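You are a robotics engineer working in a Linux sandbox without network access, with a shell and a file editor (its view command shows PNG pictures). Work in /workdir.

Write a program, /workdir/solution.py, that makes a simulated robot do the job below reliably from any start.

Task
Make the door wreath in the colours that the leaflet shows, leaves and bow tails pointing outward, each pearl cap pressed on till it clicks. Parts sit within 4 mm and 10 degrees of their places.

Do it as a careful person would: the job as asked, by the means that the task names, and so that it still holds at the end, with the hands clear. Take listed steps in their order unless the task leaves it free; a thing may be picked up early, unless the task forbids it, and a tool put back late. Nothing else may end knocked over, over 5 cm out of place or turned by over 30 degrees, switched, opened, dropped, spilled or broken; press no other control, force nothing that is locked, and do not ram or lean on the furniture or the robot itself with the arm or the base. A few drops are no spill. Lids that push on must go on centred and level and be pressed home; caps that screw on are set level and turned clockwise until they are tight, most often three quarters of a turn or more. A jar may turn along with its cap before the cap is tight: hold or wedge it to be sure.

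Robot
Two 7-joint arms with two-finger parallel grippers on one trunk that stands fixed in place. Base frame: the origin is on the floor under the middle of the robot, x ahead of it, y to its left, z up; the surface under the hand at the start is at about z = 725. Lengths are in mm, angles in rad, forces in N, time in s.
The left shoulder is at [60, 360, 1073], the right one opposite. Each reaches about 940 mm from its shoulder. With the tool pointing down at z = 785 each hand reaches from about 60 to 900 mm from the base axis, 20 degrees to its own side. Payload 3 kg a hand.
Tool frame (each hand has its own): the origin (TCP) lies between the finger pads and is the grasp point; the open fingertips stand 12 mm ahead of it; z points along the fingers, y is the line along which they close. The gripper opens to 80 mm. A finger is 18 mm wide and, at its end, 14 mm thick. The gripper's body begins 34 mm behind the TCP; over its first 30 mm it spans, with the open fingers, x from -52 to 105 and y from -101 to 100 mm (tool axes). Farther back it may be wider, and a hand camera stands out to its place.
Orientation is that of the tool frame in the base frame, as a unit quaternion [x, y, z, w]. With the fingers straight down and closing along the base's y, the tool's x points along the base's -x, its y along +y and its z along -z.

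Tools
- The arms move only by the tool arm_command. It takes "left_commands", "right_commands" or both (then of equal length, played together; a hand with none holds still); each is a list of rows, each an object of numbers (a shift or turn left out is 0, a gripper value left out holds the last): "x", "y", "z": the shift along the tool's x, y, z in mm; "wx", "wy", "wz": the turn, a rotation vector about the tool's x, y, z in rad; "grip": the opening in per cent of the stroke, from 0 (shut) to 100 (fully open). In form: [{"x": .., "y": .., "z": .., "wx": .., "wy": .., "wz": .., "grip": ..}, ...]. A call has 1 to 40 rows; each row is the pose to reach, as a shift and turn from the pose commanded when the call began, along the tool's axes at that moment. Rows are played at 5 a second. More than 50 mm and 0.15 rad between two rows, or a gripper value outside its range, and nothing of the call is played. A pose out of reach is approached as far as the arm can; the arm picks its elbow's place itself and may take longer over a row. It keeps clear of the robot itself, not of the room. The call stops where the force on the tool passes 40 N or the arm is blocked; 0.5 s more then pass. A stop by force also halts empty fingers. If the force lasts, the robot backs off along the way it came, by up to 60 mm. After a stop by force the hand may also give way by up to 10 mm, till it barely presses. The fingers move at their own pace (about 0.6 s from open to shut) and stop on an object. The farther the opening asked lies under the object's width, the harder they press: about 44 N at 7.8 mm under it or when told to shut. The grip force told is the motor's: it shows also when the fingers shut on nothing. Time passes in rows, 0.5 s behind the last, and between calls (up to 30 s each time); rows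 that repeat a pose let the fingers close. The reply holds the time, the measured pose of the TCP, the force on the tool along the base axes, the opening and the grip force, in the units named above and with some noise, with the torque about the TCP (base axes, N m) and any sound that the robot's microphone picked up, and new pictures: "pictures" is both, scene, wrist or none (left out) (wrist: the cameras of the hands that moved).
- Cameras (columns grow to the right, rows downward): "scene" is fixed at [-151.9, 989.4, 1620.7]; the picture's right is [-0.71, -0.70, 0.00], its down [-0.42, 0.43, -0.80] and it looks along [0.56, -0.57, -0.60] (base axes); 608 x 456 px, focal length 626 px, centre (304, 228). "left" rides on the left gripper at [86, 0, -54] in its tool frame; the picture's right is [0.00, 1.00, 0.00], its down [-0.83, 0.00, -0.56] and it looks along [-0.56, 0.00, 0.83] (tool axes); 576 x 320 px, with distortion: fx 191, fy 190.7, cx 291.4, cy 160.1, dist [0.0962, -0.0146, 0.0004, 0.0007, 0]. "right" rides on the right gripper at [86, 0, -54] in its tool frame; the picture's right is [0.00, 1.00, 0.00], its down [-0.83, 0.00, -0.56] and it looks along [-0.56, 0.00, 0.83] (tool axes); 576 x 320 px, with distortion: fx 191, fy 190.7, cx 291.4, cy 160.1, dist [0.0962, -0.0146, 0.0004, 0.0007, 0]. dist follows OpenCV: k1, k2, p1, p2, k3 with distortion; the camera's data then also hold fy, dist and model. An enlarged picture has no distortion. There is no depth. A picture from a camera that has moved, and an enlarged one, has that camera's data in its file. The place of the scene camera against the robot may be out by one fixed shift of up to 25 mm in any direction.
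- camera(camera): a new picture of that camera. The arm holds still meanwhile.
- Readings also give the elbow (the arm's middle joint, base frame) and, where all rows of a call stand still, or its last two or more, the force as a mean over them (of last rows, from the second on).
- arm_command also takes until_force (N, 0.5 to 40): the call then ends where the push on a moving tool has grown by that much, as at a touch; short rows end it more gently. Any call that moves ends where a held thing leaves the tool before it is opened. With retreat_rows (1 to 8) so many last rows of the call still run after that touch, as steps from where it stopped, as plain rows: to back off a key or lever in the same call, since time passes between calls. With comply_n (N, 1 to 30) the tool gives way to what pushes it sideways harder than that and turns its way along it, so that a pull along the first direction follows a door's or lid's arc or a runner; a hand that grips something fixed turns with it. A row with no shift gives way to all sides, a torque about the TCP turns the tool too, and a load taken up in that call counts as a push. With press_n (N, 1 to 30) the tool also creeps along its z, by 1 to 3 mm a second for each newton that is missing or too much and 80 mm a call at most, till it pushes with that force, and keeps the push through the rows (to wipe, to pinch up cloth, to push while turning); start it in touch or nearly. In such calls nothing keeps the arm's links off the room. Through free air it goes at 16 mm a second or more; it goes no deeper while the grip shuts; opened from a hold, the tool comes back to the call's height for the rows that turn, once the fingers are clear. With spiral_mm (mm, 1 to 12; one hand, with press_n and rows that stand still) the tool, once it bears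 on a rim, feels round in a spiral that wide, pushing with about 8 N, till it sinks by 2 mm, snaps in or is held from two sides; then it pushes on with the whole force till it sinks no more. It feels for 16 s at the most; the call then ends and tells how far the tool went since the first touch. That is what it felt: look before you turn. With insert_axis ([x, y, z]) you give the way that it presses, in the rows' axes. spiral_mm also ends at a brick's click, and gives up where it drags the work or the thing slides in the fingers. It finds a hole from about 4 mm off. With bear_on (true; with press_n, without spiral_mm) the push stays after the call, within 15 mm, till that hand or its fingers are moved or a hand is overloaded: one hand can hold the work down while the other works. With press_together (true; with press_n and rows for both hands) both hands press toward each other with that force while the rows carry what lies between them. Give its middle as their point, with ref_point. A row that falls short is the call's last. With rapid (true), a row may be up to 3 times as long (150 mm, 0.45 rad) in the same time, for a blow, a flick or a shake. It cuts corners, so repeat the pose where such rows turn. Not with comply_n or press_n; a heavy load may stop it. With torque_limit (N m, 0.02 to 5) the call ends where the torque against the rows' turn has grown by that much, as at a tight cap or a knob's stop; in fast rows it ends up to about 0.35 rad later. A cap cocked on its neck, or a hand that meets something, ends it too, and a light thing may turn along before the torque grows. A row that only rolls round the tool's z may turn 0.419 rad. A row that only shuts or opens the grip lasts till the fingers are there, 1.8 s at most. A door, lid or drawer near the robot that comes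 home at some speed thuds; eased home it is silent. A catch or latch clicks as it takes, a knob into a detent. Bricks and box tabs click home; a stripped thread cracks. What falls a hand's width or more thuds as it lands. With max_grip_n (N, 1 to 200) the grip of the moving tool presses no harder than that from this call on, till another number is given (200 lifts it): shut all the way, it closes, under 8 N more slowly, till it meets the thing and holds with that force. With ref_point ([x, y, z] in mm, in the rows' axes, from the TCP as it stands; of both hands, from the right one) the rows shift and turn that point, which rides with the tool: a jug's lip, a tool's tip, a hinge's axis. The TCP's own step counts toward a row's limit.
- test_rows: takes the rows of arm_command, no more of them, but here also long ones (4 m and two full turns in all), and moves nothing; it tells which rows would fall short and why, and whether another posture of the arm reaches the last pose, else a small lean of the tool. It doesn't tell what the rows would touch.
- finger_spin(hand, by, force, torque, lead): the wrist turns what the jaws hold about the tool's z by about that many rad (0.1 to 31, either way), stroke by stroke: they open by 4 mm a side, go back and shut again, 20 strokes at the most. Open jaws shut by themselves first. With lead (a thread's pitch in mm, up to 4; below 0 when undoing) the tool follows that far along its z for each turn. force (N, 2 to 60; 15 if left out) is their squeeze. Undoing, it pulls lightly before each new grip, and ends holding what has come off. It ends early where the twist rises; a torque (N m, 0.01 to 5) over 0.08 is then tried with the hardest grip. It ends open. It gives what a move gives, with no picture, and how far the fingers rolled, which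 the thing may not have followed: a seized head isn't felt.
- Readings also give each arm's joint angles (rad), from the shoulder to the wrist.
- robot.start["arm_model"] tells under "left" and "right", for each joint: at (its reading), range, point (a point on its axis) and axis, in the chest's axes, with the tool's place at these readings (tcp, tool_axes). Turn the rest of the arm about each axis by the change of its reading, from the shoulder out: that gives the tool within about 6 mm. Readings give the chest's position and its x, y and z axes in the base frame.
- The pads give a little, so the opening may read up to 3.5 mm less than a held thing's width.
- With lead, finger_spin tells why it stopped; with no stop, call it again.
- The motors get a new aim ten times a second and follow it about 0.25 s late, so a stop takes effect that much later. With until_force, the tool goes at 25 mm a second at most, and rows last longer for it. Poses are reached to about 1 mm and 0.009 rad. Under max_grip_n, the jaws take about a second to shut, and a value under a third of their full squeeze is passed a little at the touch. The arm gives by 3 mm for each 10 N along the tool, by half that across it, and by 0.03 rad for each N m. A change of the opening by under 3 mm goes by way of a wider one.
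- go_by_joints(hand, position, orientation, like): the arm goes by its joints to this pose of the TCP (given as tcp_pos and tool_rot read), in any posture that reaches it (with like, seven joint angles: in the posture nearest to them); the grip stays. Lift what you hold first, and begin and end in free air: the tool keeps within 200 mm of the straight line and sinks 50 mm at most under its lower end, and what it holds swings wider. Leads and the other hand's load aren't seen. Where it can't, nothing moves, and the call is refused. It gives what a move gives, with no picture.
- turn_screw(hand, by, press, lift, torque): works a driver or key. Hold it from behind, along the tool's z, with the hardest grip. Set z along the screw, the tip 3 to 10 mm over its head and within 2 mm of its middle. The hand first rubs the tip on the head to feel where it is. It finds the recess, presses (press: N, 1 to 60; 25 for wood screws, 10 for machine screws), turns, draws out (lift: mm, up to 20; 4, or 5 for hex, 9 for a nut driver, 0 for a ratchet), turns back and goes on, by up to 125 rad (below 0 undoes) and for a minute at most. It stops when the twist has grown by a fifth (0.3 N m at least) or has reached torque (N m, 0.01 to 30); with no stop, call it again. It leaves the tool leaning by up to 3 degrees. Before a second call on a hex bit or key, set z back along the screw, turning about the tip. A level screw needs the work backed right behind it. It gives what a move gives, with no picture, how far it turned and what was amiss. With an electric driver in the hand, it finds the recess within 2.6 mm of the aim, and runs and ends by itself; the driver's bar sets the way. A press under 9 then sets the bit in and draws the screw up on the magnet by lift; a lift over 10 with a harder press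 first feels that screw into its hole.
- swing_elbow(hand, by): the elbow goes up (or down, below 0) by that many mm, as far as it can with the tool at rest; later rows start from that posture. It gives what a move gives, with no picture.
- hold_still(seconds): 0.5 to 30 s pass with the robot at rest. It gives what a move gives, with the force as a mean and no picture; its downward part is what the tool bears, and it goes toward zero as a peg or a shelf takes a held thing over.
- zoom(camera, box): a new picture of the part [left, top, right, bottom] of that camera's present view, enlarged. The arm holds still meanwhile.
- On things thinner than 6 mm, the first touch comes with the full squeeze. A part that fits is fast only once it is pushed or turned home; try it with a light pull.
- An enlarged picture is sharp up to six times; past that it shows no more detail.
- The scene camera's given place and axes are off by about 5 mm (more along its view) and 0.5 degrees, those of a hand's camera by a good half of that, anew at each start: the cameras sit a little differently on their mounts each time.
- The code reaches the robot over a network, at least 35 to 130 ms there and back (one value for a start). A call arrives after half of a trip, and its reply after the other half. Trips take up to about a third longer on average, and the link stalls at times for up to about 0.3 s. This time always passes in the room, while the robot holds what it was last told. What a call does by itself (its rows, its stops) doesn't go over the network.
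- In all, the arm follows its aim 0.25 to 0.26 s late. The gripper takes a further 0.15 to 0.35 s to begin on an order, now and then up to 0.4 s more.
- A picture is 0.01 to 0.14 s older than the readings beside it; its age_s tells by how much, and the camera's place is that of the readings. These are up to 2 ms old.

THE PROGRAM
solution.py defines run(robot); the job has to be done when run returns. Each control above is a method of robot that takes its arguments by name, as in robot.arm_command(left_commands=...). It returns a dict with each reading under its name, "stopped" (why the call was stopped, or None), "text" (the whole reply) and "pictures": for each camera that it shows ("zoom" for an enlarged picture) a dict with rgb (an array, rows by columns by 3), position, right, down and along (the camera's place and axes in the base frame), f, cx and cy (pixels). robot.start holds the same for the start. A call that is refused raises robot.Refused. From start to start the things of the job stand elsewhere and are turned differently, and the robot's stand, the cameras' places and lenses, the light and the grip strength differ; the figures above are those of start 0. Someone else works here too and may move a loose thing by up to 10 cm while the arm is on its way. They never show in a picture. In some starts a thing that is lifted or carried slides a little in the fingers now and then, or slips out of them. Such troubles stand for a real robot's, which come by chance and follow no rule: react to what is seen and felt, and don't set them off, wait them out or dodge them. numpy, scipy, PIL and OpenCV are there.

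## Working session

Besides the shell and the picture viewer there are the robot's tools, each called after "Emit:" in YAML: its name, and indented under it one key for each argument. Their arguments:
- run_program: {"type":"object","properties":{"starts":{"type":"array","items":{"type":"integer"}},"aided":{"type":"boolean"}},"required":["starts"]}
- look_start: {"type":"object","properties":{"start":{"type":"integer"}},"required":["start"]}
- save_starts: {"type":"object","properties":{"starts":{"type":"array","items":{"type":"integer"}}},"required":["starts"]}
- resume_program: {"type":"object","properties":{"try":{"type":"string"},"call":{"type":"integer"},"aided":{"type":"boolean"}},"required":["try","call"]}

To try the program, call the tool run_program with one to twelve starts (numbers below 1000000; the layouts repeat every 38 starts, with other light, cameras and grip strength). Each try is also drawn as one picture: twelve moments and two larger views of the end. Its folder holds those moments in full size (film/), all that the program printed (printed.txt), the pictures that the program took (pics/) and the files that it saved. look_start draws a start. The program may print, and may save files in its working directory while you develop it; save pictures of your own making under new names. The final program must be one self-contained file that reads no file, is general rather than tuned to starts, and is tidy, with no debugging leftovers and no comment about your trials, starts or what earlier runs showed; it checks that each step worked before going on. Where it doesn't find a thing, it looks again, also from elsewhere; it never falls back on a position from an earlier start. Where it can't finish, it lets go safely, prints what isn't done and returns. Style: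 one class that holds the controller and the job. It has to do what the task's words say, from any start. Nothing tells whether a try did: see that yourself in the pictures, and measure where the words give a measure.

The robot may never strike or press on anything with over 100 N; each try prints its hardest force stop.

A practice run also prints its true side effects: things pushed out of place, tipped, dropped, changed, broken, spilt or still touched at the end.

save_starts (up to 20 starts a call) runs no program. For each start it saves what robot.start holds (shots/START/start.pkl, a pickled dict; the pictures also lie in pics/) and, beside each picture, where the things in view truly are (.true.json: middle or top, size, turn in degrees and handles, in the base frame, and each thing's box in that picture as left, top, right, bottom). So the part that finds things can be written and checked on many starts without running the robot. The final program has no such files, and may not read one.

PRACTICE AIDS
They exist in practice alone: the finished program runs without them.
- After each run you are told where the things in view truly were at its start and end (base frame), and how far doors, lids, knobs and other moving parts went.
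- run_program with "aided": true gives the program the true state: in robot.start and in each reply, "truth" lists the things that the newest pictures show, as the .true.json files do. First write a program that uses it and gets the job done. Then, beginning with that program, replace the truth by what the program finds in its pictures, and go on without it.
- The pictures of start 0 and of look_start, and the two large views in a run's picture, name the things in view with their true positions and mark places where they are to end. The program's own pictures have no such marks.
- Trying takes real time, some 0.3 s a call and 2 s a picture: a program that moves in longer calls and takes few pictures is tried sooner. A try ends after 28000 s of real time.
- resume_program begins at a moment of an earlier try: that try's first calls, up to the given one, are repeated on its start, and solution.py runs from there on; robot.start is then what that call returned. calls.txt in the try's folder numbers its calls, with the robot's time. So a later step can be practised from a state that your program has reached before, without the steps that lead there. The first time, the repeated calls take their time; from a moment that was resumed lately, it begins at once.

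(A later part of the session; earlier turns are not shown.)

```bash
cd /workdir; cat dev/src/b_motion.py
```

```text
    # ---- moving the arms ----

    def call(self, name, **arguments):
        """Calls a control, keeps its readings and reacts to what it heard or felt."""
        reply = getattr(self.robot, name)(**arguments)
        self.readings.update(reply)
        sounds = " ".join(line for line in reply["text"].splitlines() if line.startswith("heard"))
        self.snapped = (self.snapped or "snap" in sounds) and "pop" not in sounds
        if "pop" in sounds:
            self.doubt_pearls()
        if self.held and (self.opening(self.held.hand) < self.held.width / 2 or "left the tool" in reply["text"]):
            hand, self.held, self.map_is_fresh = self.held.hand, None, False
            self.aims[hand] = self.tool(hand)
            self.slide(hand, shift(z=STANDOFF) @ self.aims[hand], step=8)
            raise RuntimeError("it slipped out of the fingers")
        return reply

    def tool(self, hand):
        pose = shift(*self.readings[hand + "_tcp_pos"])
        pose[:3, :3] = Rotation.from_quat(self.readings[hand + "_tool_rot"]).as_matrix()
        return pose

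    def joints(self, hand):
        return np.array(self.readings[hand + "_joint angles"], float)

    def opening(self, hand):
        return self.readings[hand + "_grip_width"]

    def shoulder(self, hand):
        return np.add(self.robot.start["chest position"], self.robot.start["arm_model"][hand]["point"][0])

    def arm_frames(self, hand, joints):
        """The tool poses, joint axes and joint points for a stack of joint angles."""
        model = self.robot.start["arm_model"][hand]
        rotation = np.tile(np.eye(3), (len(joints), 1, 1))
        origin = np.tile(np.array(self.robot.start["chest position"], float), (len(joints), 1))
        axes, points = [], []
        for axis, point, angle in zip(model["axis"], model["point"], (joints - model["at"]).T):
            axis = axis / np.linalg.norm(axis)
            cross, angle = np.cross(np.eye(3), axis), angle[:, None, None]
            axes.append(rotation @ axis)
            points.append(rotation @ point + origin)
            rotation = rotation @ (np.eye(3) + np.sin(angle) * cross + (1 - np.cos(angle)) * (cross @ cross))
            origin = points[-1] - rotation @ point
        poses = np.tile(np.eye(4), (len(joints), 1, 1))
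        poses[:, :3, :3] = rotation @ np.transpose(model["tool_axes"])
        poses[:, :3, 3] = rotation @ model["tcp"] + origin
        return poses, np.stack(axes, 1), np.stack(points, 1)

    def solve_arm(self, hand, poses, seed=None):
        """Joint angles for a stack of tool poses, and the strain of each posture (infinite if out of reach)."""
        if not len(poses):
            return np.zeros((0, 7)), np.zeros(0)
        low, high = np.transpose(self.robot.start["arm_model"][hand]["range"]) + [[0.08], [-0.08]]
        low[3] = 0.52
        if seed is None:
            wrist = poses[:, :3, 3] - 207 * poses[:, :3, 2] - self.shoulder(hand)
            heading = np.arctan2(wrist[:, 1], wrist[:, 0])
            azimuth = np.arctan2(-poses[:, 0, 1] - poses[:, 1, 0], poses[:, 1, 1] - poses[:, 0, 0])
            middle = (low[6] + high[6]) / 2
            joints = np.tile([0, 0.4, 0, 2, 0, 0.9, 0], (len(poses), 1))
            joints[:, 0] = -HANDS[hand] * heading
            joints[:, 6] = (HANDS[hand] * (azimuth - heading) - middle + np.pi) % (2 * np.pi) - np.pi + middle
        else:
            joints = np.broadcast_to(seed, (len(poses), 7))
        for iteration in range(36):
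            joints = np.clip(joints, low, high)
            reached, axes, points = self.arm_frames(hand, joints)
            spin = Rotation.from_matrix(poses[:, :3, :3] @ reached[:, :3, :3].transpose(0, 2, 1)).as_rotvec()
            error = np.c_[(poses - reached)[:, :3, 3] / 300, spin]
            miss = np.linalg.norm(error, axis=1)
            if miss.max() < 1e-4 and (seed is not None or iteration > 12):
                break
            jacobian = np.concatenate([np.cross(axes, reached[:, None, :3, 3] - points) / 300, axes], 2)
            damping = (0.2 * miss ** 2 + 1e-4)[:, None, None] * np.eye(6)
            inverse = jacobian @ np.linalg.inv(jacobian.transpose(0, 2, 1) @ jacobian + damping)
            relief = np.maximum(low + 0.4 - joints, 0) - np.maximum(joints - high + 0.4, 0)
            relief[:, 2:4] = joints[:, 2:4] * [-0.3, 0]
            relief *= iteration < 20 and seed is None
            error -= np.einsum("nji,nj->ni", jacobian, relief)
            step = np.einsum("nij,nj->ni", inverse, error) + relief
            joints = joints + step / np.maximum(1, np.abs(step).max(1, keepdims=True) / 0.4)
        room = np.minimum(joints - low, high - joints)
        strain = 4 * (np.maximum(0.45 - room, 0) ** 2).sum(1) + 0.2 * joints[:, 2] ** 2 + 0.05 * joints[:, 4] ** 2
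        return joints, np.where((miss < 1e-3) & (self.arm_room(axes, points) > 8), strain, np.inf)

    def arm_room(self, axes, points):
        """How far elbow, forearm and wrist stay from the walls, the leaflet and the things on the table."""
        ends = [points[:, joint] + side * 60 * axes[:, joint] for joint in (3, 5) for side in (-1, 1)]
        balls = np.stack(ends + [points[:, 2], points[:, 6]], 1)
        room = [balls[..., 2] - TABLE - 35, -place(np.linalg.inv(self.wall_pose()), balls)[..., 0]]
        if self.leaflet is not None:
            room.append(LEAFLET.depth - place(np.linalg.inv(self.leaflet), balls)[..., 0])
            seen = place(np.linalg.inv(self.leaflet @ turn("y", LEAFLET.lean)), balls)
            beyond = [-seen[..., 0], np.abs(seen[..., 1]) - LEAFLET.width / 2, seen[..., 2] - LEAFLET.length]
            room.append(np.linalg.norm(np.maximum(beyond, 0), axis=0))
        return np.min(room, (0, 2)) - 65

    def wall_pose(self):
        """The wall at the table's right end, with x into it; until it is found, the nearest that it could be."""
        return shift(0, -480) @ turn("z", -90) if self.wall is None else self.wall

    @staticmethod
    def cells(points):
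        """The index of points in the maps of the table."""
        rows = np.clip(np.rint((points[..., 0] - MAP_X[0]) / CELL), 0, len(MAP_X) - 1)
        columns = np.clip(np.rint((points[..., 1] - MAP_Y[0]) / CELL), 0, len(MAP_Y) - 1)
        return rows.astype(int), columns.astype(int)

    def clearance(self, poses, openings, heights):
        """How far the gripper stays over a height map, for a stack of tool poses."""
        points = place(poses, GRIPPER.points + np.multiply.outer(openings, GRIPPER.travel))
        return (points[..., 2] - heights[self.cells(points)] - GRIPPER.margins).min(-1)

    def holds(self, hand):
        return self.held is not None and self.held.hand == hand

    def leg_is_clear(self, hand, start, end):
        """Whether a joint move keeps the gripper, its load and the arm off everything."""
        steps = np.linspace(0, 1, int(np.abs(end - start).max() / 0.025) + 8)[:, None]
        poses, axes, points = self.arm_frames(hand, start + steps * (end - start))
        room = self.clearance(poses, self.opening(hand), self.heights)
        if self.holds(hand):
            load = place(poses @ self.held.pose, self.held.part.form.corners)
            room = np.minimum(room, (load[..., 2] - self.heights[self.cells(load)]).min(1))
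        needed = np.full(len(poses), 15.0)
        for index in (0, -1):
            away = np.linalg.norm(poses[:, :3, 3] - poses[index, :3, 3], axis=1)
            needed = np.minimum(needed, room[index] - 1 + 0.15 * away)
        links = self.arm_room(axes, points)
        return (room >= needed).all() and links.min() > min(links[0], links[-1], 8) - 4

    def swing(self, hand, pose, joints=None):
        """One joint move; without joint angles, a short one in the present posture."""
        joints = self.solve_arm(hand, pose[None], self.joints(hand))[0][0] if joints is None else joints
        reply = self.call("go_by_joints", hand=hand, position=pose[:3, 3].tolist(), like=joints.tolist(),
                          orientation=Rotation.from_matrix(pose[:3, :3]).as_quat().tolist())
        self.aims[hand] = self.tool(hand) if reply["stopped"] else pose
        if reply["stopped"]:
            raise RuntimeError(f"the {hand} arm was stopped: {reply['stopped']}")

    def route(self, hand, pose, end):
        """The postures to pass on the simplest clear way to a pose, or None."""
        start = self.joints(hand)
        above = []
        for posture, low in ((start, self.tool(hand)), (end, pose)):
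            inward = self.shoulder(hand) - low[:3, 3]
            raised = shift(*(20 * inward[:2] / np.linalg.norm(inward[:2])), 70) @ low
            above.append(self.solve_arm(hand, raised[None], posture)[0][0])
        middle = np.r_[(start[0] + end[0]) / 2, 0, 0, 2.3, 0, 0.85, (start[6] + end[6]) / 2]
        for stations in ([], above[:1], above[1:], above, [middle], [above[0], middle, above[1]]):
            if all(self.leg_is_clear(hand, a, b) for a, b in zip([start] + stations, stations + [end])):
                return stations
        return None

    def travel(self, hand, pose, joints=None, alone=True):
        """Takes the tool to a pose by a clear way, the other arm being parked first."""
        for other in HANDS:
            if alone and other != hand and not self.parked[other]:
                self.park(other)
        self.parked[hand] = False
        joints = self.solve_arm(hand, pose[None], joints)[0][0]
        stations = self.route(hand, pose, joints)
        if stations is None:
            raise RuntimeError(f"no clear way for the {hand} arm")
        for posture in stations:
            self.swing(hand, self.arm_frames(hand, posture[None])[0][0], posture)
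        self.swing(hand, pose, joints)

    def park(self, hand):
        self.travel(hand, shift(330, 70 + 410 * HANDS[hand], 1020) @ DOWN, alone=False)
        self.parked[hand] = True

    def slide(self, hand, pose, step=5.0, **options):
        """Moves the tool along a short straight line; tells how far from the end it stopped."""
        way = offset(self.aims[hand], pose)
        count = int(np.clip(np.ceil(np.linalg.norm(way[:3]) / step), 1, 38))
        rows = [dict(zip(("x", "y", "z", "wx", "wy", "wz"), (way * min(k / count, 1)).tolist()))
                for k in range(1, count + 3)]
        stopped = self.call("arm_command", **{hand + "_commands": rows}, **options)["stopped"]
        self.aims[hand] = self.tool(hand) if stopped else pose
        return np.linalg.norm(offset(self.aims[hand], pose)[:3])

    def push(self, hand, force, **options):
        """Presses straight down with a force, then takes the load off."""
        down = (-self.tool(hand)[2, :3]).tolist()
        self.call("arm_command", **{hand + "_commands": [{}] * 10}, press_n=force, insert_axis=down, **options)
        self.aims[hand] = self.tool(hand)
        self.settle()
        load = self.readings[hand + "_contact_force"][2]
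        if load > 3:
            self.slide(hand, shift(z=(load - 2) / 4) @ self.aims[hand])
        self.aims[hand] = self.tool(hand)

    def set_opening(self, hand, opening, **options):
        rows = [{"grip": float(np.clip(opening / 0.8, 0, 100))}] * 3
        self.call("arm_command", **{hand + "_commands": rows}, **options)

    # ---- pictures ----

    def camera_pose(self, view):
        return view.mount @ twist(self.mount_errors[view.hand])

    def project(self, view, points):
        """Pixels and camera coordinates of points."""
        seen = place(np.linalg.inv(self.camera_pose(view)), points)
        flat = seen[..., :2] / np.maximum(seen[..., 2:], 1.0)
        if view.lens is not None:
            squared = np.minimum((flat ** 2).sum(-1, keepdims=True), 4.0)
            flat = flat * (1 + view.lens[0] * squared + view.lens[1] * squared ** 2)
        return flat * view.focus + view.centre, seen

    def make_view(self, hand, picture):
        tool = self.tool(hand)
        mount = tool @ MOUNT
        mount[:3, :3] = Rotation.from_matrix(np.transpose([picture[k] for k in ("right", "down", "along")])).as_matrix()
        mount[:3, 3] = tool[:3, 3] + mount[:3, :3] @ MOUNT[:3, :3].T @ MOUNT[:3, 3]
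        view = Record(hand=hand, rgb=np.asarray(picture["rgb"])[..., :3], mount=mount, tool=tool, scores={},
                      opening=self.opening(hand), lens=picture.get("dist"),
                      focus=np.array([picture["f"], picture.get("fy", picture["f"])]),
                      centre=np.array([picture["cx"], picture["cy"]]) - 0.5)
        view.hidden = self.cover(view, self.held_bodies() if self.holds(hand) else [])
        return view

    def settle(self):
        self.call("hold_still", seconds=0.5)

    def wide_view(self, hand):
        self.settle()
        return self.make_view(hand, self.call("camera", camera=hand)["pictures"][hand])

    def close_view(self, hand, point, radius):
        """An enlarged picture of what lies within a radius of a point."""
        self.settle()
        wide = self.make_view(hand, self.robot.start["pictures"][hand])
        wide.mount = self.tool(hand) @ MOUNT
        size = np.array(wide.rgb.shape[1::-1], float)
        centre, seen = self.project(wide, point[None])
        stretch = np.linalg.norm(seen) / seen[0, 2] ** 2
        half = size / 2 * np.clip(radius * wide.focus[0] * stretch / (size[1] / 2), 1 / 6, 1)
        centre = np.clip(centre[0], half, size - half)
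        reply = self.call("zoom", camera=hand, box=np.r_[centre - half, centre + half].tolist())
        return self.make_view(hand, reply["pictures"]["zoom"])

    def viewpoints(self, hand, point, distances):
        """Reachable, clear tool poses from which the camera sees a point past the fingers."""
        outward = point - self.shoulder(hand)
        heading = np.degrees(np.arctan2(outward[1], outward[0]))
        eye = MOUNT[:3, 3]
        lean, roll, angle, distance = grid((0, 15, 30), range(0, 360, 30), np.radians([8, 24, 40]), distances).T
        poses = shift(*point) @ turn("ZYZ", heading, -lean, roll) @ DOWN
        poses = poses @ shift(distance * np.sin(angle), 0, -distance * np.cos(angle)) @ shift(*-eye)
        poses = poses[self.clearance(poses, 80, self.heights) > 20]
        joints, strain = self.solve_arm(hand, poses)
        rays = point - place(poses, eye[None])[:, 0]
        good = strain < 0.6
        return Record(poses=poses[good], joints=joints[good], strain=strain[good],
                      rays=rays[good] / np.linalg.norm(rays[good], axis=1, keepdims=True))

    def look(self, hand, point, radius, distances, earlier=(), along=(0, 0, -1)):
        """A close view of a point, taken along a direction but unlike some earlier views and not into the light."""
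        spots = self.viewpoints(hand, point, distances)
        costs = spots.strain + 0.1 * np.abs(spots.joints - self.joints(hand)).max(1) + spots.poses[:, 2, 3] / 500
        costs += np.maximum(-spots.rays[:, 1], 0) - 2 * spots.rays @ along
        for view in earlier:
            costs += 8 * np.maximum(spots.rays @ view.ray - 0.72, 0) + 0.2 * spots.poses[:, :3, 0] @ view.tool[:3, 0]
        for index in np.argsort(costs)[:8]:
            if self.route(hand, spots.poses[index], spots.joints[index]) is not None:
                self.travel(hand, spots.poses[index], spots.joints[index])
                view = self.close_view(hand, point, radius)
                view.ray = spots.rays[index]
                return view
        raise RuntimeError(f"the {hand} camera can't get a view of {point.round()}")
```

```bash
cd /workdir; cat dev/src/d_plan.py
```

```text
    # ---- planning ----

    def map_heights(self, without=None, boards_up_to=np.inf):
        """The height map of everything on the table but for one loose part."""
        heights = np.maximum(self.surroundings, np.minimum(self.boards, boards_up_to))
        heights[np.abs(np.linalg.norm(GROUND - self.ring[:3, 3], axis=-1) - 100) < 21] = TABLE + 14
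        clouds = [place(self.ring, FITTINGS)] + [part.cloud for part in self.loose if part is not without]
        clouds += [place(self.ring @ spot.pose, FORMS[spot.colour].points) for spot in self.places if spot.filled]
        cloud = np.concatenate(clouds)
        np.maximum.at(heights, self.cells(cloud), cloud[:, 2])
        return ndimage.maximum_filter(heights, 3)

    def update_heights(self):
        """Renews the map by which the arms travel; it leaves room for a part that isn't known."""
        self.heights = np.maximum(self.map_heights(), TABLE + 25)

    def working_room(self, tools, widths, heights):
        """The clearance of the gripper as it comes in along its z and shuts, or opens and leaves."""
        room = self.clearance(tools, widths, heights)
        for back in (0, 10, 25):
            room = np.minimum(room, self.clearance(tools @ shift(z=-back), widths + PLAY, heights))
        return room

    def postures(self, hand, tools, costs, most=700):
        """Of some tool poses, the cheapest that a hand reaches: their indices, joint angles and costs with strain."""
        wrists = np.linalg.norm(tools[:, :3, 3] - 207 * tools[:, :3, 2] - self.shoulder(hand), axis=1)
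        index = np.flatnonzero(wrists < 825)
        index = index[np.argsort(costs[index] + np.maximum(wrists[index] - 740, 0) / 40)[:most]]
        joints, strain = self.solve_arm(hand, tools[index])
        reached = np.isfinite(strain)
        return index[reached], joints[reached], (costs[index] + strain)[reached]

    def setbacks_of(self, part):
        """The failed attempts at a part of this colour at this spot."""
        return [setback for setback in self.setbacks
                if setback.colour == part.colour and np.linalg.norm((setback.point - part.point)[:2]) < 20]

    def reach_for(self, tools):
        """The hand, tool pose and joint angles by which shut fingers best get to one of some poses."""
        tools = tools[self.clearance(tools @ shift(z=-10), 0, self.map_heights()) > 0]
        ways = [(cost, hand, tools[index], joints) for hand in HANDS
                for index, joints, cost in zip(*self.postures(hand, tools, tilt(tools) / 20))]
        if not ways:
            raise RuntimeError("no hand gets there")
        return min(ways, key=lambda way: way[0])[1:]

    def plan_picks(self, part, hand, options, heights):
        """The grasps by which a hand can take a part from where it lies.

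        The boards are mapped only roughly, so a grasp that seems to touch them is merely a worse one.
        """
        index = np.flatnonzero((part.pose @ options.poses)[:, 2, 2] < -0.45)
        tools = part.pose @ options.poses[index]
        clear = self.working_room(tools, options.widths[index], self.map_heights(part, part.cloud[:, 2].min())) > 0
        index, tools = index[clear], tools[clear]
        room = self.working_room(tools, options.widths[index], heights)
        costs = options.costs[index] + (tilt(tools) / 45) ** 2 + np.exp(-room.clip(0) / 1.5) + np.sqrt(-room.clip(max=0)) * 2
        for failed in (setback.tool for setback in self.setbacks_of(part)):
            costs += 4 * np.abs(tools[:, :3, 1] @ failed[:3, 1]) ** 8 * (tools[:, :3, 2] @ failed[:3, 2]).clip(0) ** 8
        chosen, joints, costs = self.postures(hand, tools, costs)
        return Record(hand=hand, grasps=options.poses[index[chosen]], widths=options.widths[index[chosen]],
                      joints=joints, costs=costs)

    def rough_grasps(self, part, hand):
        """Grasps that only serve to fetch a part: from the arm's side, across whatever comes between the pads."""
        outward = part.point - self.shoulder(hand)
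        swerve, lean, flip, back, lift = grid(range(-45, 46, 15), (10, 25, 35, 45), (0, 180), range(-15, 30, 5), (2, 6, 11)).T
        tools = shift(*part.point[:2], part.cloud[:, 2].min()) @ turn("z", np.degrees(np.arctan2(*outward[1::-1])) + swerve)
        tools = tools @ shift(-back, 0, lift + 9 * np.sin(np.radians(lean))) @ turn("y", -lean) @ DOWN @ turn("z", flip)
        tools = tools @ shift(z=-12)
        seen = place(np.linalg.inv(tools), part.cloud)
        between = (np.abs(seen[..., 0]) < 9.5) & (seen[..., 2] < 12)
        contacts = []
        for side in (-1, 1):
            weights = np.exp(side * seen[..., 1]) * between + 1e-40
            contacts.append(np.einsum("nk,nkj->nj", weights / weights.sum(1, keepdims=True), seen))
        middles, spans = (contacts[0] + contacts[1]) / 2, contacts[1] - contacts[0]
        skew = np.hypot(spans[:, 0], spans[:, 2]) / np.maximum(spans[:, 1], 1)
        at_edge = sum(np.maximum(np.abs(contact[:, [0, 2]] - [0, 3]) - 6, 0).sum(1) for contact in contacts)
        costs = 2 + 8 * skew ** 2 + at_edge / 3 + np.abs(back) / 20
        good = (between.sum(1) > 40) & (spans[:, 1] > 8) & (spans[:, 1] < 64) & (skew < 0.5) & (at_edge < 9)
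        good &= np.maximum(contacts[0][:, 2], contacts[1][:, 2]) < 9.5
        poses = np.linalg.inv(part.pose) @ tools[good] @ shift(y=middles[good, 1])
        return Record(poses=poses, widths=spans[good, 1] + 2, costs=costs[good])

    def best_plan(self, picks, index, targets, costs, heights, slack):
        """The cheapest of some pairs of a pick and a pose to take the part to, or None."""
        tools = targets @ picks.grasps[index]
        kept = np.argsort(costs)[:4000]
        room = self.working_room(tools[kept], picks.widths[index[kept]], heights) + slack
        kept, room = kept[room > 0], room[room > 0]
        chosen, joints, costs = self.postures(picks.hand, tools[kept], costs[kept] + np.exp(-room / 1.5))
        if not len(chosen):
            return None
        costs += 0.05 * np.abs(joints - picks.joints[index[kept[chosen]]]).max(1)
        best = kept[chosen[costs.argmin()]]
        return Record(hand=picks.hand, grasp=picks.grasps[index[best]], width=picks.widths[index[best]],
                      pick_joints=picks.joints[index[best]], joints=joints[costs.argmin()], target=targets[best],
                      cost=costs.min(), place=None)

    def plan_seating(self, part, picks, places, heights):
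        """The best way to take a part straight to one of some places on the wreath, or None."""
        turns = turn("z", np.arange(part.form.sides) * 360 / part.form.sides)
        seats = np.concatenate([self.ring @ spot.seat @ turns for spot in places])
        index, seat = grid(np.flatnonzero(tilt(picks.grasps) < 31), range(len(seats))).T.astype(int)
        costs = picks.costs[index] + (tilt(picks.grasps[index]) / 20) ** 2
        plan = self.best_plan(picks, index, seats[seat], costs, heights, 1.2)
        if plan is not None:
            plan.place = min(places, key=lambda spot: np.linalg.norm((self.ring @ spot.seat - plan.target)[:3, 3]))
        return plan

    def free_spots(self, heights):
        """A few places on the bare table with room round them, handy for both arms."""
        room = ndimage.distance_transform_edt((heights < TABLE + 1) & self.tabletop) * CELL
        reach = np.max([np.linalg.norm((GROUND - self.shoulder(hand))[..., :2], axis=-1) for hand in HANDS], 0)
        costs = np.maximum(reach - 560, 0) / 100 + np.maximum(75 - room, 0) / 12
        spots = []
        for _ in range(3):
            spots.append(GROUND[np.unravel_index(costs.argmin(), costs.shape)])
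            costs[np.linalg.norm(GROUND - spots[-1], axis=-1) < 50] = np.inf
        return np.array(spots)

    def plan_relay(self, part, picks, heights):
        """The best way to put a part down on a free spot, as nearly the right way up as can be, or None."""
        index, lean, base = grid(range(len(picks.costs)), range(-130, 131, 10), (0, 1)).T.astype(int)
        grasps = picks.grasps[index]
        bases = np.array([part.form.rest, shift(*-part.pose[:3, 3]) @ part.pose])
        lying = bases[base] @ grasps @ turn("y", lean) @ np.linalg.inv(grasps)
        amiss = np.degrees(np.arccos(np.clip(lying[:, 2, :3] @ part.form.rest[2, :3], -1, 1)))
        lying = shift(z=TABLE - place(lying, part.form.corners)[..., 2].min(1)) @ lying
        costs = picks.costs[index] + amiss / 6 + base + (tilt(lying @ grasps) / 45) ** 2
        costs += (place(lying, part.form.middle[None])[:, 0, 2] - TABLE) / 4
        kept = np.flatnonzero((lying @ grasps)[:, 2, 2] < -0.35)
        kept = kept[self.clearance(lying[kept] @ grasps[kept], 40, np.full(heights.shape, TABLE)) > 1]
        kept = kept[np.argsort(costs[kept])[:30]]
        if not len(kept):
            return None
        spots = self.free_spots(heights)
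        option, spot, yaw = grid(kept, range(len(spots)), range(0, 360, 30)).T.astype(int)
        targets = turn("z", yaw) @ lying[option]
        targets = shift(*(spots[spot] - place(targets, part.form.middle[None])[:, 0])[:, :2].T) @ targets
        return self.best_plan(picks, index[option], targets, costs[option] + 0.2 * spot, heights, 0.0)

    def plan(self, part, places):
        """How to move a part: straight to the wreath if that can be done, else to a better spot."""
        heights = self.map_heights(part)
        picks = [self.plan_picks(part, hand, part.form.grasps, heights) for hand in HANDS]
        plans = [self.plan_seating(part, options, places, heights) for options in picks if places and len(options.costs)]
        if not any(plan and plan.cost < 5 for plan in plans):
            picks += [self.plan_picks(part, hand, self.rough_grasps(part, hand), heights) for hand in HANDS]
            plans += [self.plan_relay(part, options, heights) for options in picks if len(options.costs)]
        return min(filter(None, plans), key=lambda plan: plan.cost, default=None)
```

```bash
cd /workdir; cat dev/src/e_job.py
```

```text
    # ---- taking stock ----

    def survey(self):
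        """Takes pictures of the whole table, each time from slightly different places, and maps them."""
        back, aside = ((0, 0), (40, 55), (20, 25))[self.surveys % 3]
        self.surveys += 1
        self.overviews = []
        for hand, lanes in (("left", (560, 330, 100)), ("right", (-120, -340))):
            for lane, y in enumerate(lanes):
                for x in (380, 570, 740)[::(-1) ** lane]:
                    self.travel(hand, shift(x - back, y + aside, 950) @ DOWN)
                    self.overviews.append(self.wide_view(hand))
        if not self.white_balance:
            self.balance_colours()
        self.draw_layers()
        if self.leaflet is None or self.wall is None:
            self.find_backdrop()
        ring = self.find_ring()
        if ring is None or self.leaflet is None:
            raise RuntimeError("the ring or the leaflet wasn't found")
        if not self.ring_measured or np.abs(offset(self.ring, ring) / [8, 8, 8, 1, 1, 0.1]).max() > 1:
            self.ring, self.ring_measured = ring, False
        self.take_stock()
        self.map_is_fresh = True

    def take_stock(self):
        """Lists the loose parts on the map and works out where the hands may go."""
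        self.boards = self.board_heights()
        self.loose = []
        for colour in KINDS:
            found = self.loose_parts(colour)
            if colour == "white":
                found += [self.part_at(spot) for spot in self.free_places(colour)]
                found.sort(key=lambda part: 0.4 * len(self.setbacks_of(part)) - min(part.likeness, 1.3))
                found = found[:len(PEGS) - sum(spot.filled for spot in self.places if spot.colour == colour)]
            self.loose += found
        things = np.vstack([place(self.ring, lathe((120, 0)))] + [part.point for part in self.loose if part.likeness >= 1])
        corners = np.r_[np.argwhere(self.tabletop), np.transpose(self.cells(things))][:, ::-1].astype(np.int32)
        self.tabletop = cv2.fillConvexPoly(self.tabletop.astype(np.uint8), cv2.convexHull(corners), 1) > 0
        unknown = ndimage.distance_transform_edt(~self.tabletop) * CELL > 110
        self.surroundings = np.maximum(self.backdrop_heights(5), TABLE + 110 * unknown)
        self.update_heights()

    def part_at(self, spot):
        """A part that may be lying at a place on the wreath, where the map wouldn't show it."""
        point = place(self.ring @ spot.seat, FORMS[spot.colour].middle[None])
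        return loose_part(spot.colour, point[0], point, 0.3)

    def calibrate_cameras(self):
        """Finds the exact places of the hand cameras from pictures of the bare ring."""
        views = []
        for hand in sorted(HANDS, key=self.parked.get):
            taken = []
            centre = self.ring[:3, 3] + [0, 0, 20]
            for distance in (200, 300, 200, 300):
                taken.append(self.look(hand, centre, 115, [distance - 20, distance + 20], taken))
            fittings = [(self.ring @ fitting(step))[:3, 3] + [0, 0, 20] for step in SOCKETS]
            for point in sorted(fittings, key=lambda point: np.linalg.norm(point - self.shoulder(hand)))[:3]:
                taken.append(self.look(hand, point, 65, (125, 145), taken[4:]))
            views += taken
        if self.calibrate(views) < 0.5:
            self.map_is_fresh = False
            raise RuntimeError("the ring doesn't look as expected")
        self.calibrated = self.ring_measured = True
        self.draw_layers()
        self.take_stock()

    def measure_ring(self):
        """Fits the ring's pose to new pictures."""
        centre = self.ring[:3, 3] + [0, 0, 20]
        views = [self.look("left", centre, 125, (220, 300))]
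        views.append(self.look("left", centre, 125, (220, 300), views))
        self.follow_ring(views, 9)
        self.ring_measured = True

    def follow_ring(self, views, reach=4):
        """Corrects the ring's pose by its sockets and pegs in some pictures."""
        fittings, seated = self.wreath_bodies()
        fit = self.align(views, fittings, self.ring, [5, 5, 0, 0, 0, 2], reach, moved(self.ring, seated))
        if fit.share < 0.4:
            self.map_is_fresh = self.ring_measured = False
            raise RuntimeError("the ring isn't where it was")
        self.ring = fit.pose

    def read_leaflet(self):
        """Lists the places to fill, in the leaflet's order and colours."""
        sheet = self.leaflet @ turn("y", LEAFLET.lean)
        views, order = [], None
        while order is None:
            if len(views) == 3:
                raise RuntimeError("the leaflet's colours can't be made out")
            views.append(self.look("left", place(sheet, np.array([[0, 105, 55]]))[0], 60, (240, 320), views, sheet[:3, 0]))
            order = self.blossom_order(views[-1])
        wanted = [("green", step) for step in SOCKETS] + [(order[abs(step) // 2 - 1], step) for step in PEGS]
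        wanted += [("white", step) for step in PEGS] + [("red", 0)]
        self.places = [Record(colour=colour, step=step, seat=fitting(step) @ shift(z=FORMS[colour].seat),
                              filled=False, clicked=False) for colour, step in wanted]

    def nearest_hand(self, point):
        return min(HANDS, key=lambda hand: np.linalg.norm(point - self.shoulder(hand)) + 100 * self.parked[hand])

    def locate(self, part):
        """Measures a loose part's pose from two sides; tells whether it is there."""
        hand = self.nearest_hand(part.point)
        views = [self.look(hand, part.point, part.form.radius + 16, (160, 220))]
        for _ in range(2):
            views.append(self.look(hand, part.point, part.form.radius + 16, (160, 220), views))
            for other in views[:-1]:
                fit = self.fit_part([other, views[-1]], part.colour, part.point)
                if fit and fit.share > (0.7 if part.colour == "white" else 0.55):
                    self.set_pose(part, fit.pose)
                    part.views = [other, views[-1]]
                    return True
        return False

    def set_pose(self, part, pose):
        part.pose, part.cloud = pose, place(pose, part.form.points)
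        part.point = place(pose, part.form.middle[None])[0]
        self.update_heights()

    def resting_pose(self, spot):
        return self.ring @ spot.seat @ turn("x", -FORMS[spot.colour].droop)

    def sits_at(self, spot, pose):
        """Whether a pose is that of a part which sits well in its place; for a pearl cap, the click tells the rest."""
        error = np.linalg.inv(self.resting_pose(spot)) @ pose
        aside, high, lean = np.hypot(*error[:2, 3]), error[2, 3], np.degrees(np.arccos(min(error[2, 2], 1)))
        if spot.colour == "white":
            return aside < 5 and -3 < high < 8 and lean < 35
        pitch = 360 / FORMS[spot.colour].sides
        yaw = (np.degrees(np.arctan2(error[1, 0], error[0, 0])) + pitch / 2) % pitch - pitch / 2
        return aside < 3 and abs(high) < 2.8 and lean < 6 and abs(yaw) < 8

    # ---- handling parts ----

    def pick(self, part, plan):
        """Takes a part and lifts it."""
        hand = plan.hand
        self.set_opening(hand, plan.width + PLAY)
        self.travel(hand, part.pose @ plan.grasp @ shift(z=-STANDOFF), plan.pick_joints)
        view = self.close_view(hand, part.point, part.form.radius + 10)
        bodies, screens = self.bodies(part.colour), self.screens(part.point)
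        turning = 0 if part.colour == "white" else 3
        pose = self.align(part.views + [view], bodies, part.pose, [2, 2, 2] + [turning] * 3, 2.5, screens).pose
        part.pose = None
        if self.align([view], bodies, pose, [1, 1, 1, 1, 1, 1], 2, screens).share < 0.4:
            raise RuntimeError("it isn't where it was")
        tool = pose @ plan.grasp
        if self.slide(hand, tool, until_force=5) > 2:
            self.withdraw(hand)
            raise RuntimeError("the fingers met something on the way in")
        miss = offset(self.tool(hand), tool)
        self.set_opening(hand, 0, max_grip_n=part.form.force)
        width = self.opening(hand)
        if width < 3 or (plan.place and abs(width + 0.8 - plan.width) > 4):
            self.let_go(hand, plan.width)
            raise RuntimeError(f"the grip is {width:.0f} mm wide")
        self.held = Record(hand=hand, part=part, pose=shift(miss[0], 0, miss[2]) @ np.linalg.inv(plan.grasp),
                           width=width, origin=tool, origin_joints=self.joints(hand))
        self.loose = [other for other in self.loose if other is not part]
        self.update_heights()
        self.slide(hand, shift(z=STANDOFF) @ tool, step=8)

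    def withdraw(self, hand):
        self.slide(hand, self.aims[hand] @ shift(z=-STANDOFF), step=8)

    def let_go(self, hand, width):
        """Opens the fingers and draws them back."""
        self.set_opening(hand, width + PLAY - 2)
        self.withdraw(hand)

    def lay_down(self):
        """Leaves the held part loose where it is."""
        held, self.held = self.held, None
        self.loose.append(held.part)
        self.set_pose(held.part, self.tool(held.hand) @ held.pose)
        held.part.pose = None
        self.let_go(held.hand, held.width)

    def put_down(self, tool, joints):
        """Sets the held part on the table."""
        hand = self.held.hand
        self.travel(hand, shift(z=STANDOFF) @ tool, joints)
        if self.slide(hand, shift(z=7) @ tool, until_force=5) < 1:
            self.slide(hand, shift(z=-1) @ tool, step=1, until_force=3)
        self.lay_down()

    def measure_held(self):
        """Measures how the part sits in the fingers."""
        held, form = self.held, self.held.part.form
        view = self.close_view(held.hand, place(self.tool(held.hand) @ held.pose, form.middle[None])[0], form.radius + 8)
        view.hidden = self.cover(view)
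        pearl = held.part.colour == "white"
        spread, screens = [3, 0.3, 3, 1, 0 if pearl else 6, 1], self.screens(view.tool[:3, 3])
        fit = self.align([view], self.held_bodies(), view.tool, spread, 6, screens)
        if fit.share < 0.75:
            starts = [shift(x, 0, z) for x, z in ((4, -2), (-4, 2), (2, 4), (-2, -4))]
            starts += [] if pearl else [turn("y", pitch) for pitch in (-20, 20)]
            fits = [self.align([view], self.held_bodies(), view.tool @ start, spread, 4, screens) for start in starts]
            fit = max([fit] + fits, key=lambda fit: fit.share)
        if fit.share > (0.7 if pearl else 0.5):
            held.pose = np.linalg.inv(view.tool) @ fit.pose @ held.pose
        elif not pearl:
            raise RuntimeError("it can't be made out in the fingers")

    def insert(self, plan):
        """Takes the held part over its place, lines it up by sight, and lowers it by feel until it is home."""
        hand, form, spot = plan.hand, self.held.part.form, plan.place
        seat = np.linalg.inv(self.ring) @ plan.target
        self.travel(hand, shift(z=HOVER) @ plan.target @ plan.grasp, plan.joints)
        for _ in range(3):
            self.measure_held()
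            self.follow_ring([self.close_view(hand, (self.ring @ seat)[:3, 3], 65)])
            home = self.ring @ seat @ np.linalg.inv(self.held.pose)
            if self.clearance(home, plan.width, self.map_heights()) < -5:
                raise RuntimeError("it has slid too far in the fingers")
            self.swing(hand, shift(z=form.entry + 5) @ home)
            self.snapped = False
            short = self.slide(hand, shift(z=-1.5) @ home, step=1.2, until_force=4)
            if not self.snapped and (short > 3 or spot.colour == "white"):
                self.push(hand, 14 if spot.colour == "white" else 10, spiral_mm=4)
            if self.snapped or (self.tool(hand) - home)[2, 3] < 2.5:
                self.lay_down()
                spot.clicked = self.snapped
                return
            self.slide(hand, shift(z=HOVER) @ home)
        raise RuntimeError("it doesn't go in")

    def click_pearl(self, spot):
        """Presses a pearl cap that stands on its peg home with the shut fingertips."""
        yaw, lean = grid(range(0, 360, 30), (0, -15, 15)).T
        top = self.ring @ spot.seat @ shift(z=FORMS[spot.colour].corners[:, 2].max())
        hand, tool, joints = self.reach_for(top @ turn("ZY", yaw, lean) @ DOWN @ shift(z=-12))
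        self.set_opening(hand, 0)
        self.travel(hand, shift(z=15) @ tool, joints)
        self.snapped = False
        self.slide(hand, shift(z=-1) @ tool, step=1.2, until_force=4)
        self.push(hand, 20)
        spot.clicked = self.snapped or (self.tool(hand) - tool)[2, 3] < 1.5
        self.withdraw(hand)
        if not spot.clicked:
            raise RuntimeError("it doesn't click")

    def doubt_pearls(self):
        """Takes the pearl caps near the hands as no longer clicked home."""
        for spot in self.places:
            if min(np.linalg.norm((self.ring @ spot.seat - self.tool(hand))[:3, 3]) for hand in HANDS) < 70:
                spot.clicked = False

    def make_room(self, spot):
        """Draws the ring back by its hanger's side if the leaflet leaves the hand no room over a place."""
        options = FORMS[spot.colour].grasps
        upright = tilt(options.poses) < 11
        rooms = [self.working_room(self.ring @ shift(y=-back) @ spot.seat @ options.poses[upright],
                                   options.widths[upright], self.surroundings).max() for back in range(41)]
        if rooms[0] > 0 or max(rooms) <= 0:
            return
        back = np.argmax(np.minimum(rooms, 5))
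        hand, tool, joints = self.reach_for(self.ring @ shift(0, -58, 17) @ turn("z", np.array([0, 180])) @ DOWN)
        way = -self.ring[:3, 1]
        self.set_opening(hand, 0)
        self.travel(hand, shift(z=STANDOFF) @ tool, joints)
        self.ring_measured = False
        if self.slide(hand, tool, until_force=5) < 2:
            short = self.slide(hand, shift(*way * (back + 7)) @ tool, step=2, until_force=15)
            self.ring = shift(*way * max(back - short, 0)) @ self.ring
            self.slide(hand, shift(*way * -6) @ self.aims[hand])
        self.withdraw(hand)
        self.update_heights()
        self.measure_ring()

    def pose_in_place(self, view, spot):
        """The pose of the part that a picture shows sitting well in a place that isn't ticked off, or None."""
        start = self.resting_pose(spot)
        spread = [2, 2, 2] + [0 if spot.colour == "white" else 4] * 3
        fit = self.align([view], self.bodies(spot.colour), start, spread, 5, self.screens(start[:3, 3]))
        fast = spot.clicked or spot.colour != "white"
        return fit.pose if fast and fit.share > 0.5 and self.sits_at(spot, fit.pose) else None

    def fill(self, spot, pose, part=None):
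        """Ticks off a place."""
        spot.filled, spot.pose = True, np.linalg.inv(self.ring) @ pose
        self.loose = [other for other in self.loose if other is not part]
        self.update_heights()

    # ---- the job ----

    def free_places(self, colour):
        """The places of a colour that are still to be filled; a pearl goes only on top of a blossom."""
        bare = [spot.step for spot in self.places if not spot.filled and KINDS[spot.colour] == "blossom"]
        return [spot for spot in self.places
                if spot.colour == colour and not spot.filled and not (colour == "white" and spot.step in bare)]

    def get_ready(self):
        """Empties the hands and renews whatever isn't known any more."""
        if self.held:
            self.put_down(self.held.origin, self.held.origin_joints)
        if not self.map_is_fresh:
            self.survey()
        if not self.calibrated:
            self.calibrate_cameras()
        if not self.ring_measured:
            self.measure_ring()
        if not self.places:
            self.read_leaflet()

    def free_part(self, part, places):
        """For a part that is hemmed in: a plan once its neighbours are measured, or a neighbour to move away."""
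        near = [other for other in self.loose if 0 < np.linalg.norm(other.point - part.point) < 110]
        near.sort(key=lambda other: np.linalg.norm(other.point - part.point))
        near = [other for other in near if other.pose is not None or self.locate(other)]
        for candidate in [part] + near:
            plan = self.plan(candidate, places if candidate is part else [])
            if plan:
                return candidate, plan
        part.pose = None
        raise RuntimeError("no hand can take it")

    def move_a_part(self, colour):
        """Takes one loose part of a colour to the wreath, or a step nearer to it."""
        places = self.free_places(colour)
        if colour == "red":
            self.make_room(places[0])
        part = min((part for part in self.loose if part.colour == colour), default=None, key=lambda part: (
            len(self.setbacks_of(part)), part.likeness < 0.5, np.linalg.norm(part.point - self.ring[:3, 3])))
        if part is None:
            self.map_is_fresh = False
            raise RuntimeError("none is in sight")
        self.setbacks.append(Record(colour=colour, point=part.point, tool=np.zeros((4, 4))))
        if part.pose is None and not self.locate(part):
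            self.map_is_fresh = False
            raise RuntimeError("it isn't where it was")
        spot = next((spot for spot in places if self.sits_at(spot, part.pose)), None)
        if spot is None:
            self.carry(part, places)
        elif colour == "white" and not spot.clicked:
            part.pose = None
            self.click_pearl(spot)
        else:
            self.fill(spot, part.pose, part)
        self.setbacks.pop()

    def carry(self, part, places):
        """Picks a part up, takes it to a place on the wreath or to a better spot, and looks whether it is home."""
        plan = self.plan(part, places)
        if plan is None:
            part, plan = self.free_part(part, places)
        self.setbacks[-1].tool = part.pose @ plan.grasp
        self.pick(part, plan)
        if plan.place is None:
            self.put_down(plan.target @ plan.grasp, plan.joints)
        else:
            self.insert(plan)
            view = self.close_view(plan.hand, part.point, 60)
            self.follow_ring([view])
            pose = self.pose_in_place(view, plan.place)
            if pose is None:
                raise RuntimeError("it doesn't seem to be home")
            self.fill(plan.place, pose, part)

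    def inspect(self):
        """Looks the wreath over; a place that doesn't look right is to be seen to again."""
        for middle in (0, 3, 6, -6, -3):
            point = (self.ring @ fitting(middle))[:3, 3] + [0, 0, 25]
            view = self.look(self.nearest_hand(point), point, 80, (160, 220), along=(0.4, 0, -0.9))
            self.follow_ring([view])
            for spot in self.places:
                if spot.filled and abs(spot.step - middle) <= 1 and KINDS[spot.colour] != "blossom":
                    spot.filled = False
                    pose = self.pose_in_place(view, spot)
                    if pose is None:
                        self.loose.append(self.part_at(spot))
                    else:
                        self.fill(spot, pose)

    def clear_hands(self):
        """Sets down whatever is still held right where it is, and parks the arms."""
        if self.held:
            hand = self.held.hand
            self.slide(hand, shift(z=TABLE - self.tool(hand)[2, 3]) @ self.aims[hand], until_force=4)
            self.lay_down()
        for hand in HANDS:
            self.park(hand)

    def attempt(self, name, *actions):
        """Runs some actions in turn; tells whether all went well."""
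        try:
            for action in actions:
                action()
            return True
        except (RuntimeError, self.robot.Refused) as trouble:
            print(f"{name}: {trouble}")
            return False

    def make_wreath(self):
        """Fills the places colour by colour, then checks the whole wreath and puts right what is amiss."""
        ready = any(self.attempt("getting ready", self.get_ready) for _ in range(4))
        checked = False
        for _ in range(3 if ready else 0):
            for colour in dict.fromkeys(spot.colour for spot in self.places):
                for _ in range(3 * len(self.free_places(colour)) + 6):
                    if self.free_places(colour):
                        self.attempt(f"{colour} {KINDS[colour]}", self.get_ready, lambda: self.move_a_part(colour))
            checked = self.attempt("checking the wreath", self.get_ready, self.inspect)
            if checked and all(spot.filled for spot in self.places):
                break
        any(self.attempt("clearing the hands", self.clear_hands) for _ in range(2))
        missing = [f"{spot.colour} {KINDS[spot.colour]}" for spot in self.places if not spot.filled]
        missing += [] if checked else ["the last check" if ready else "the whole wreath"]
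        print("Not done: " + ", ".join(missing) if missing else "The wreath is done.")


def run(robot):
    WreathMaker(robot).make_wreath()
```

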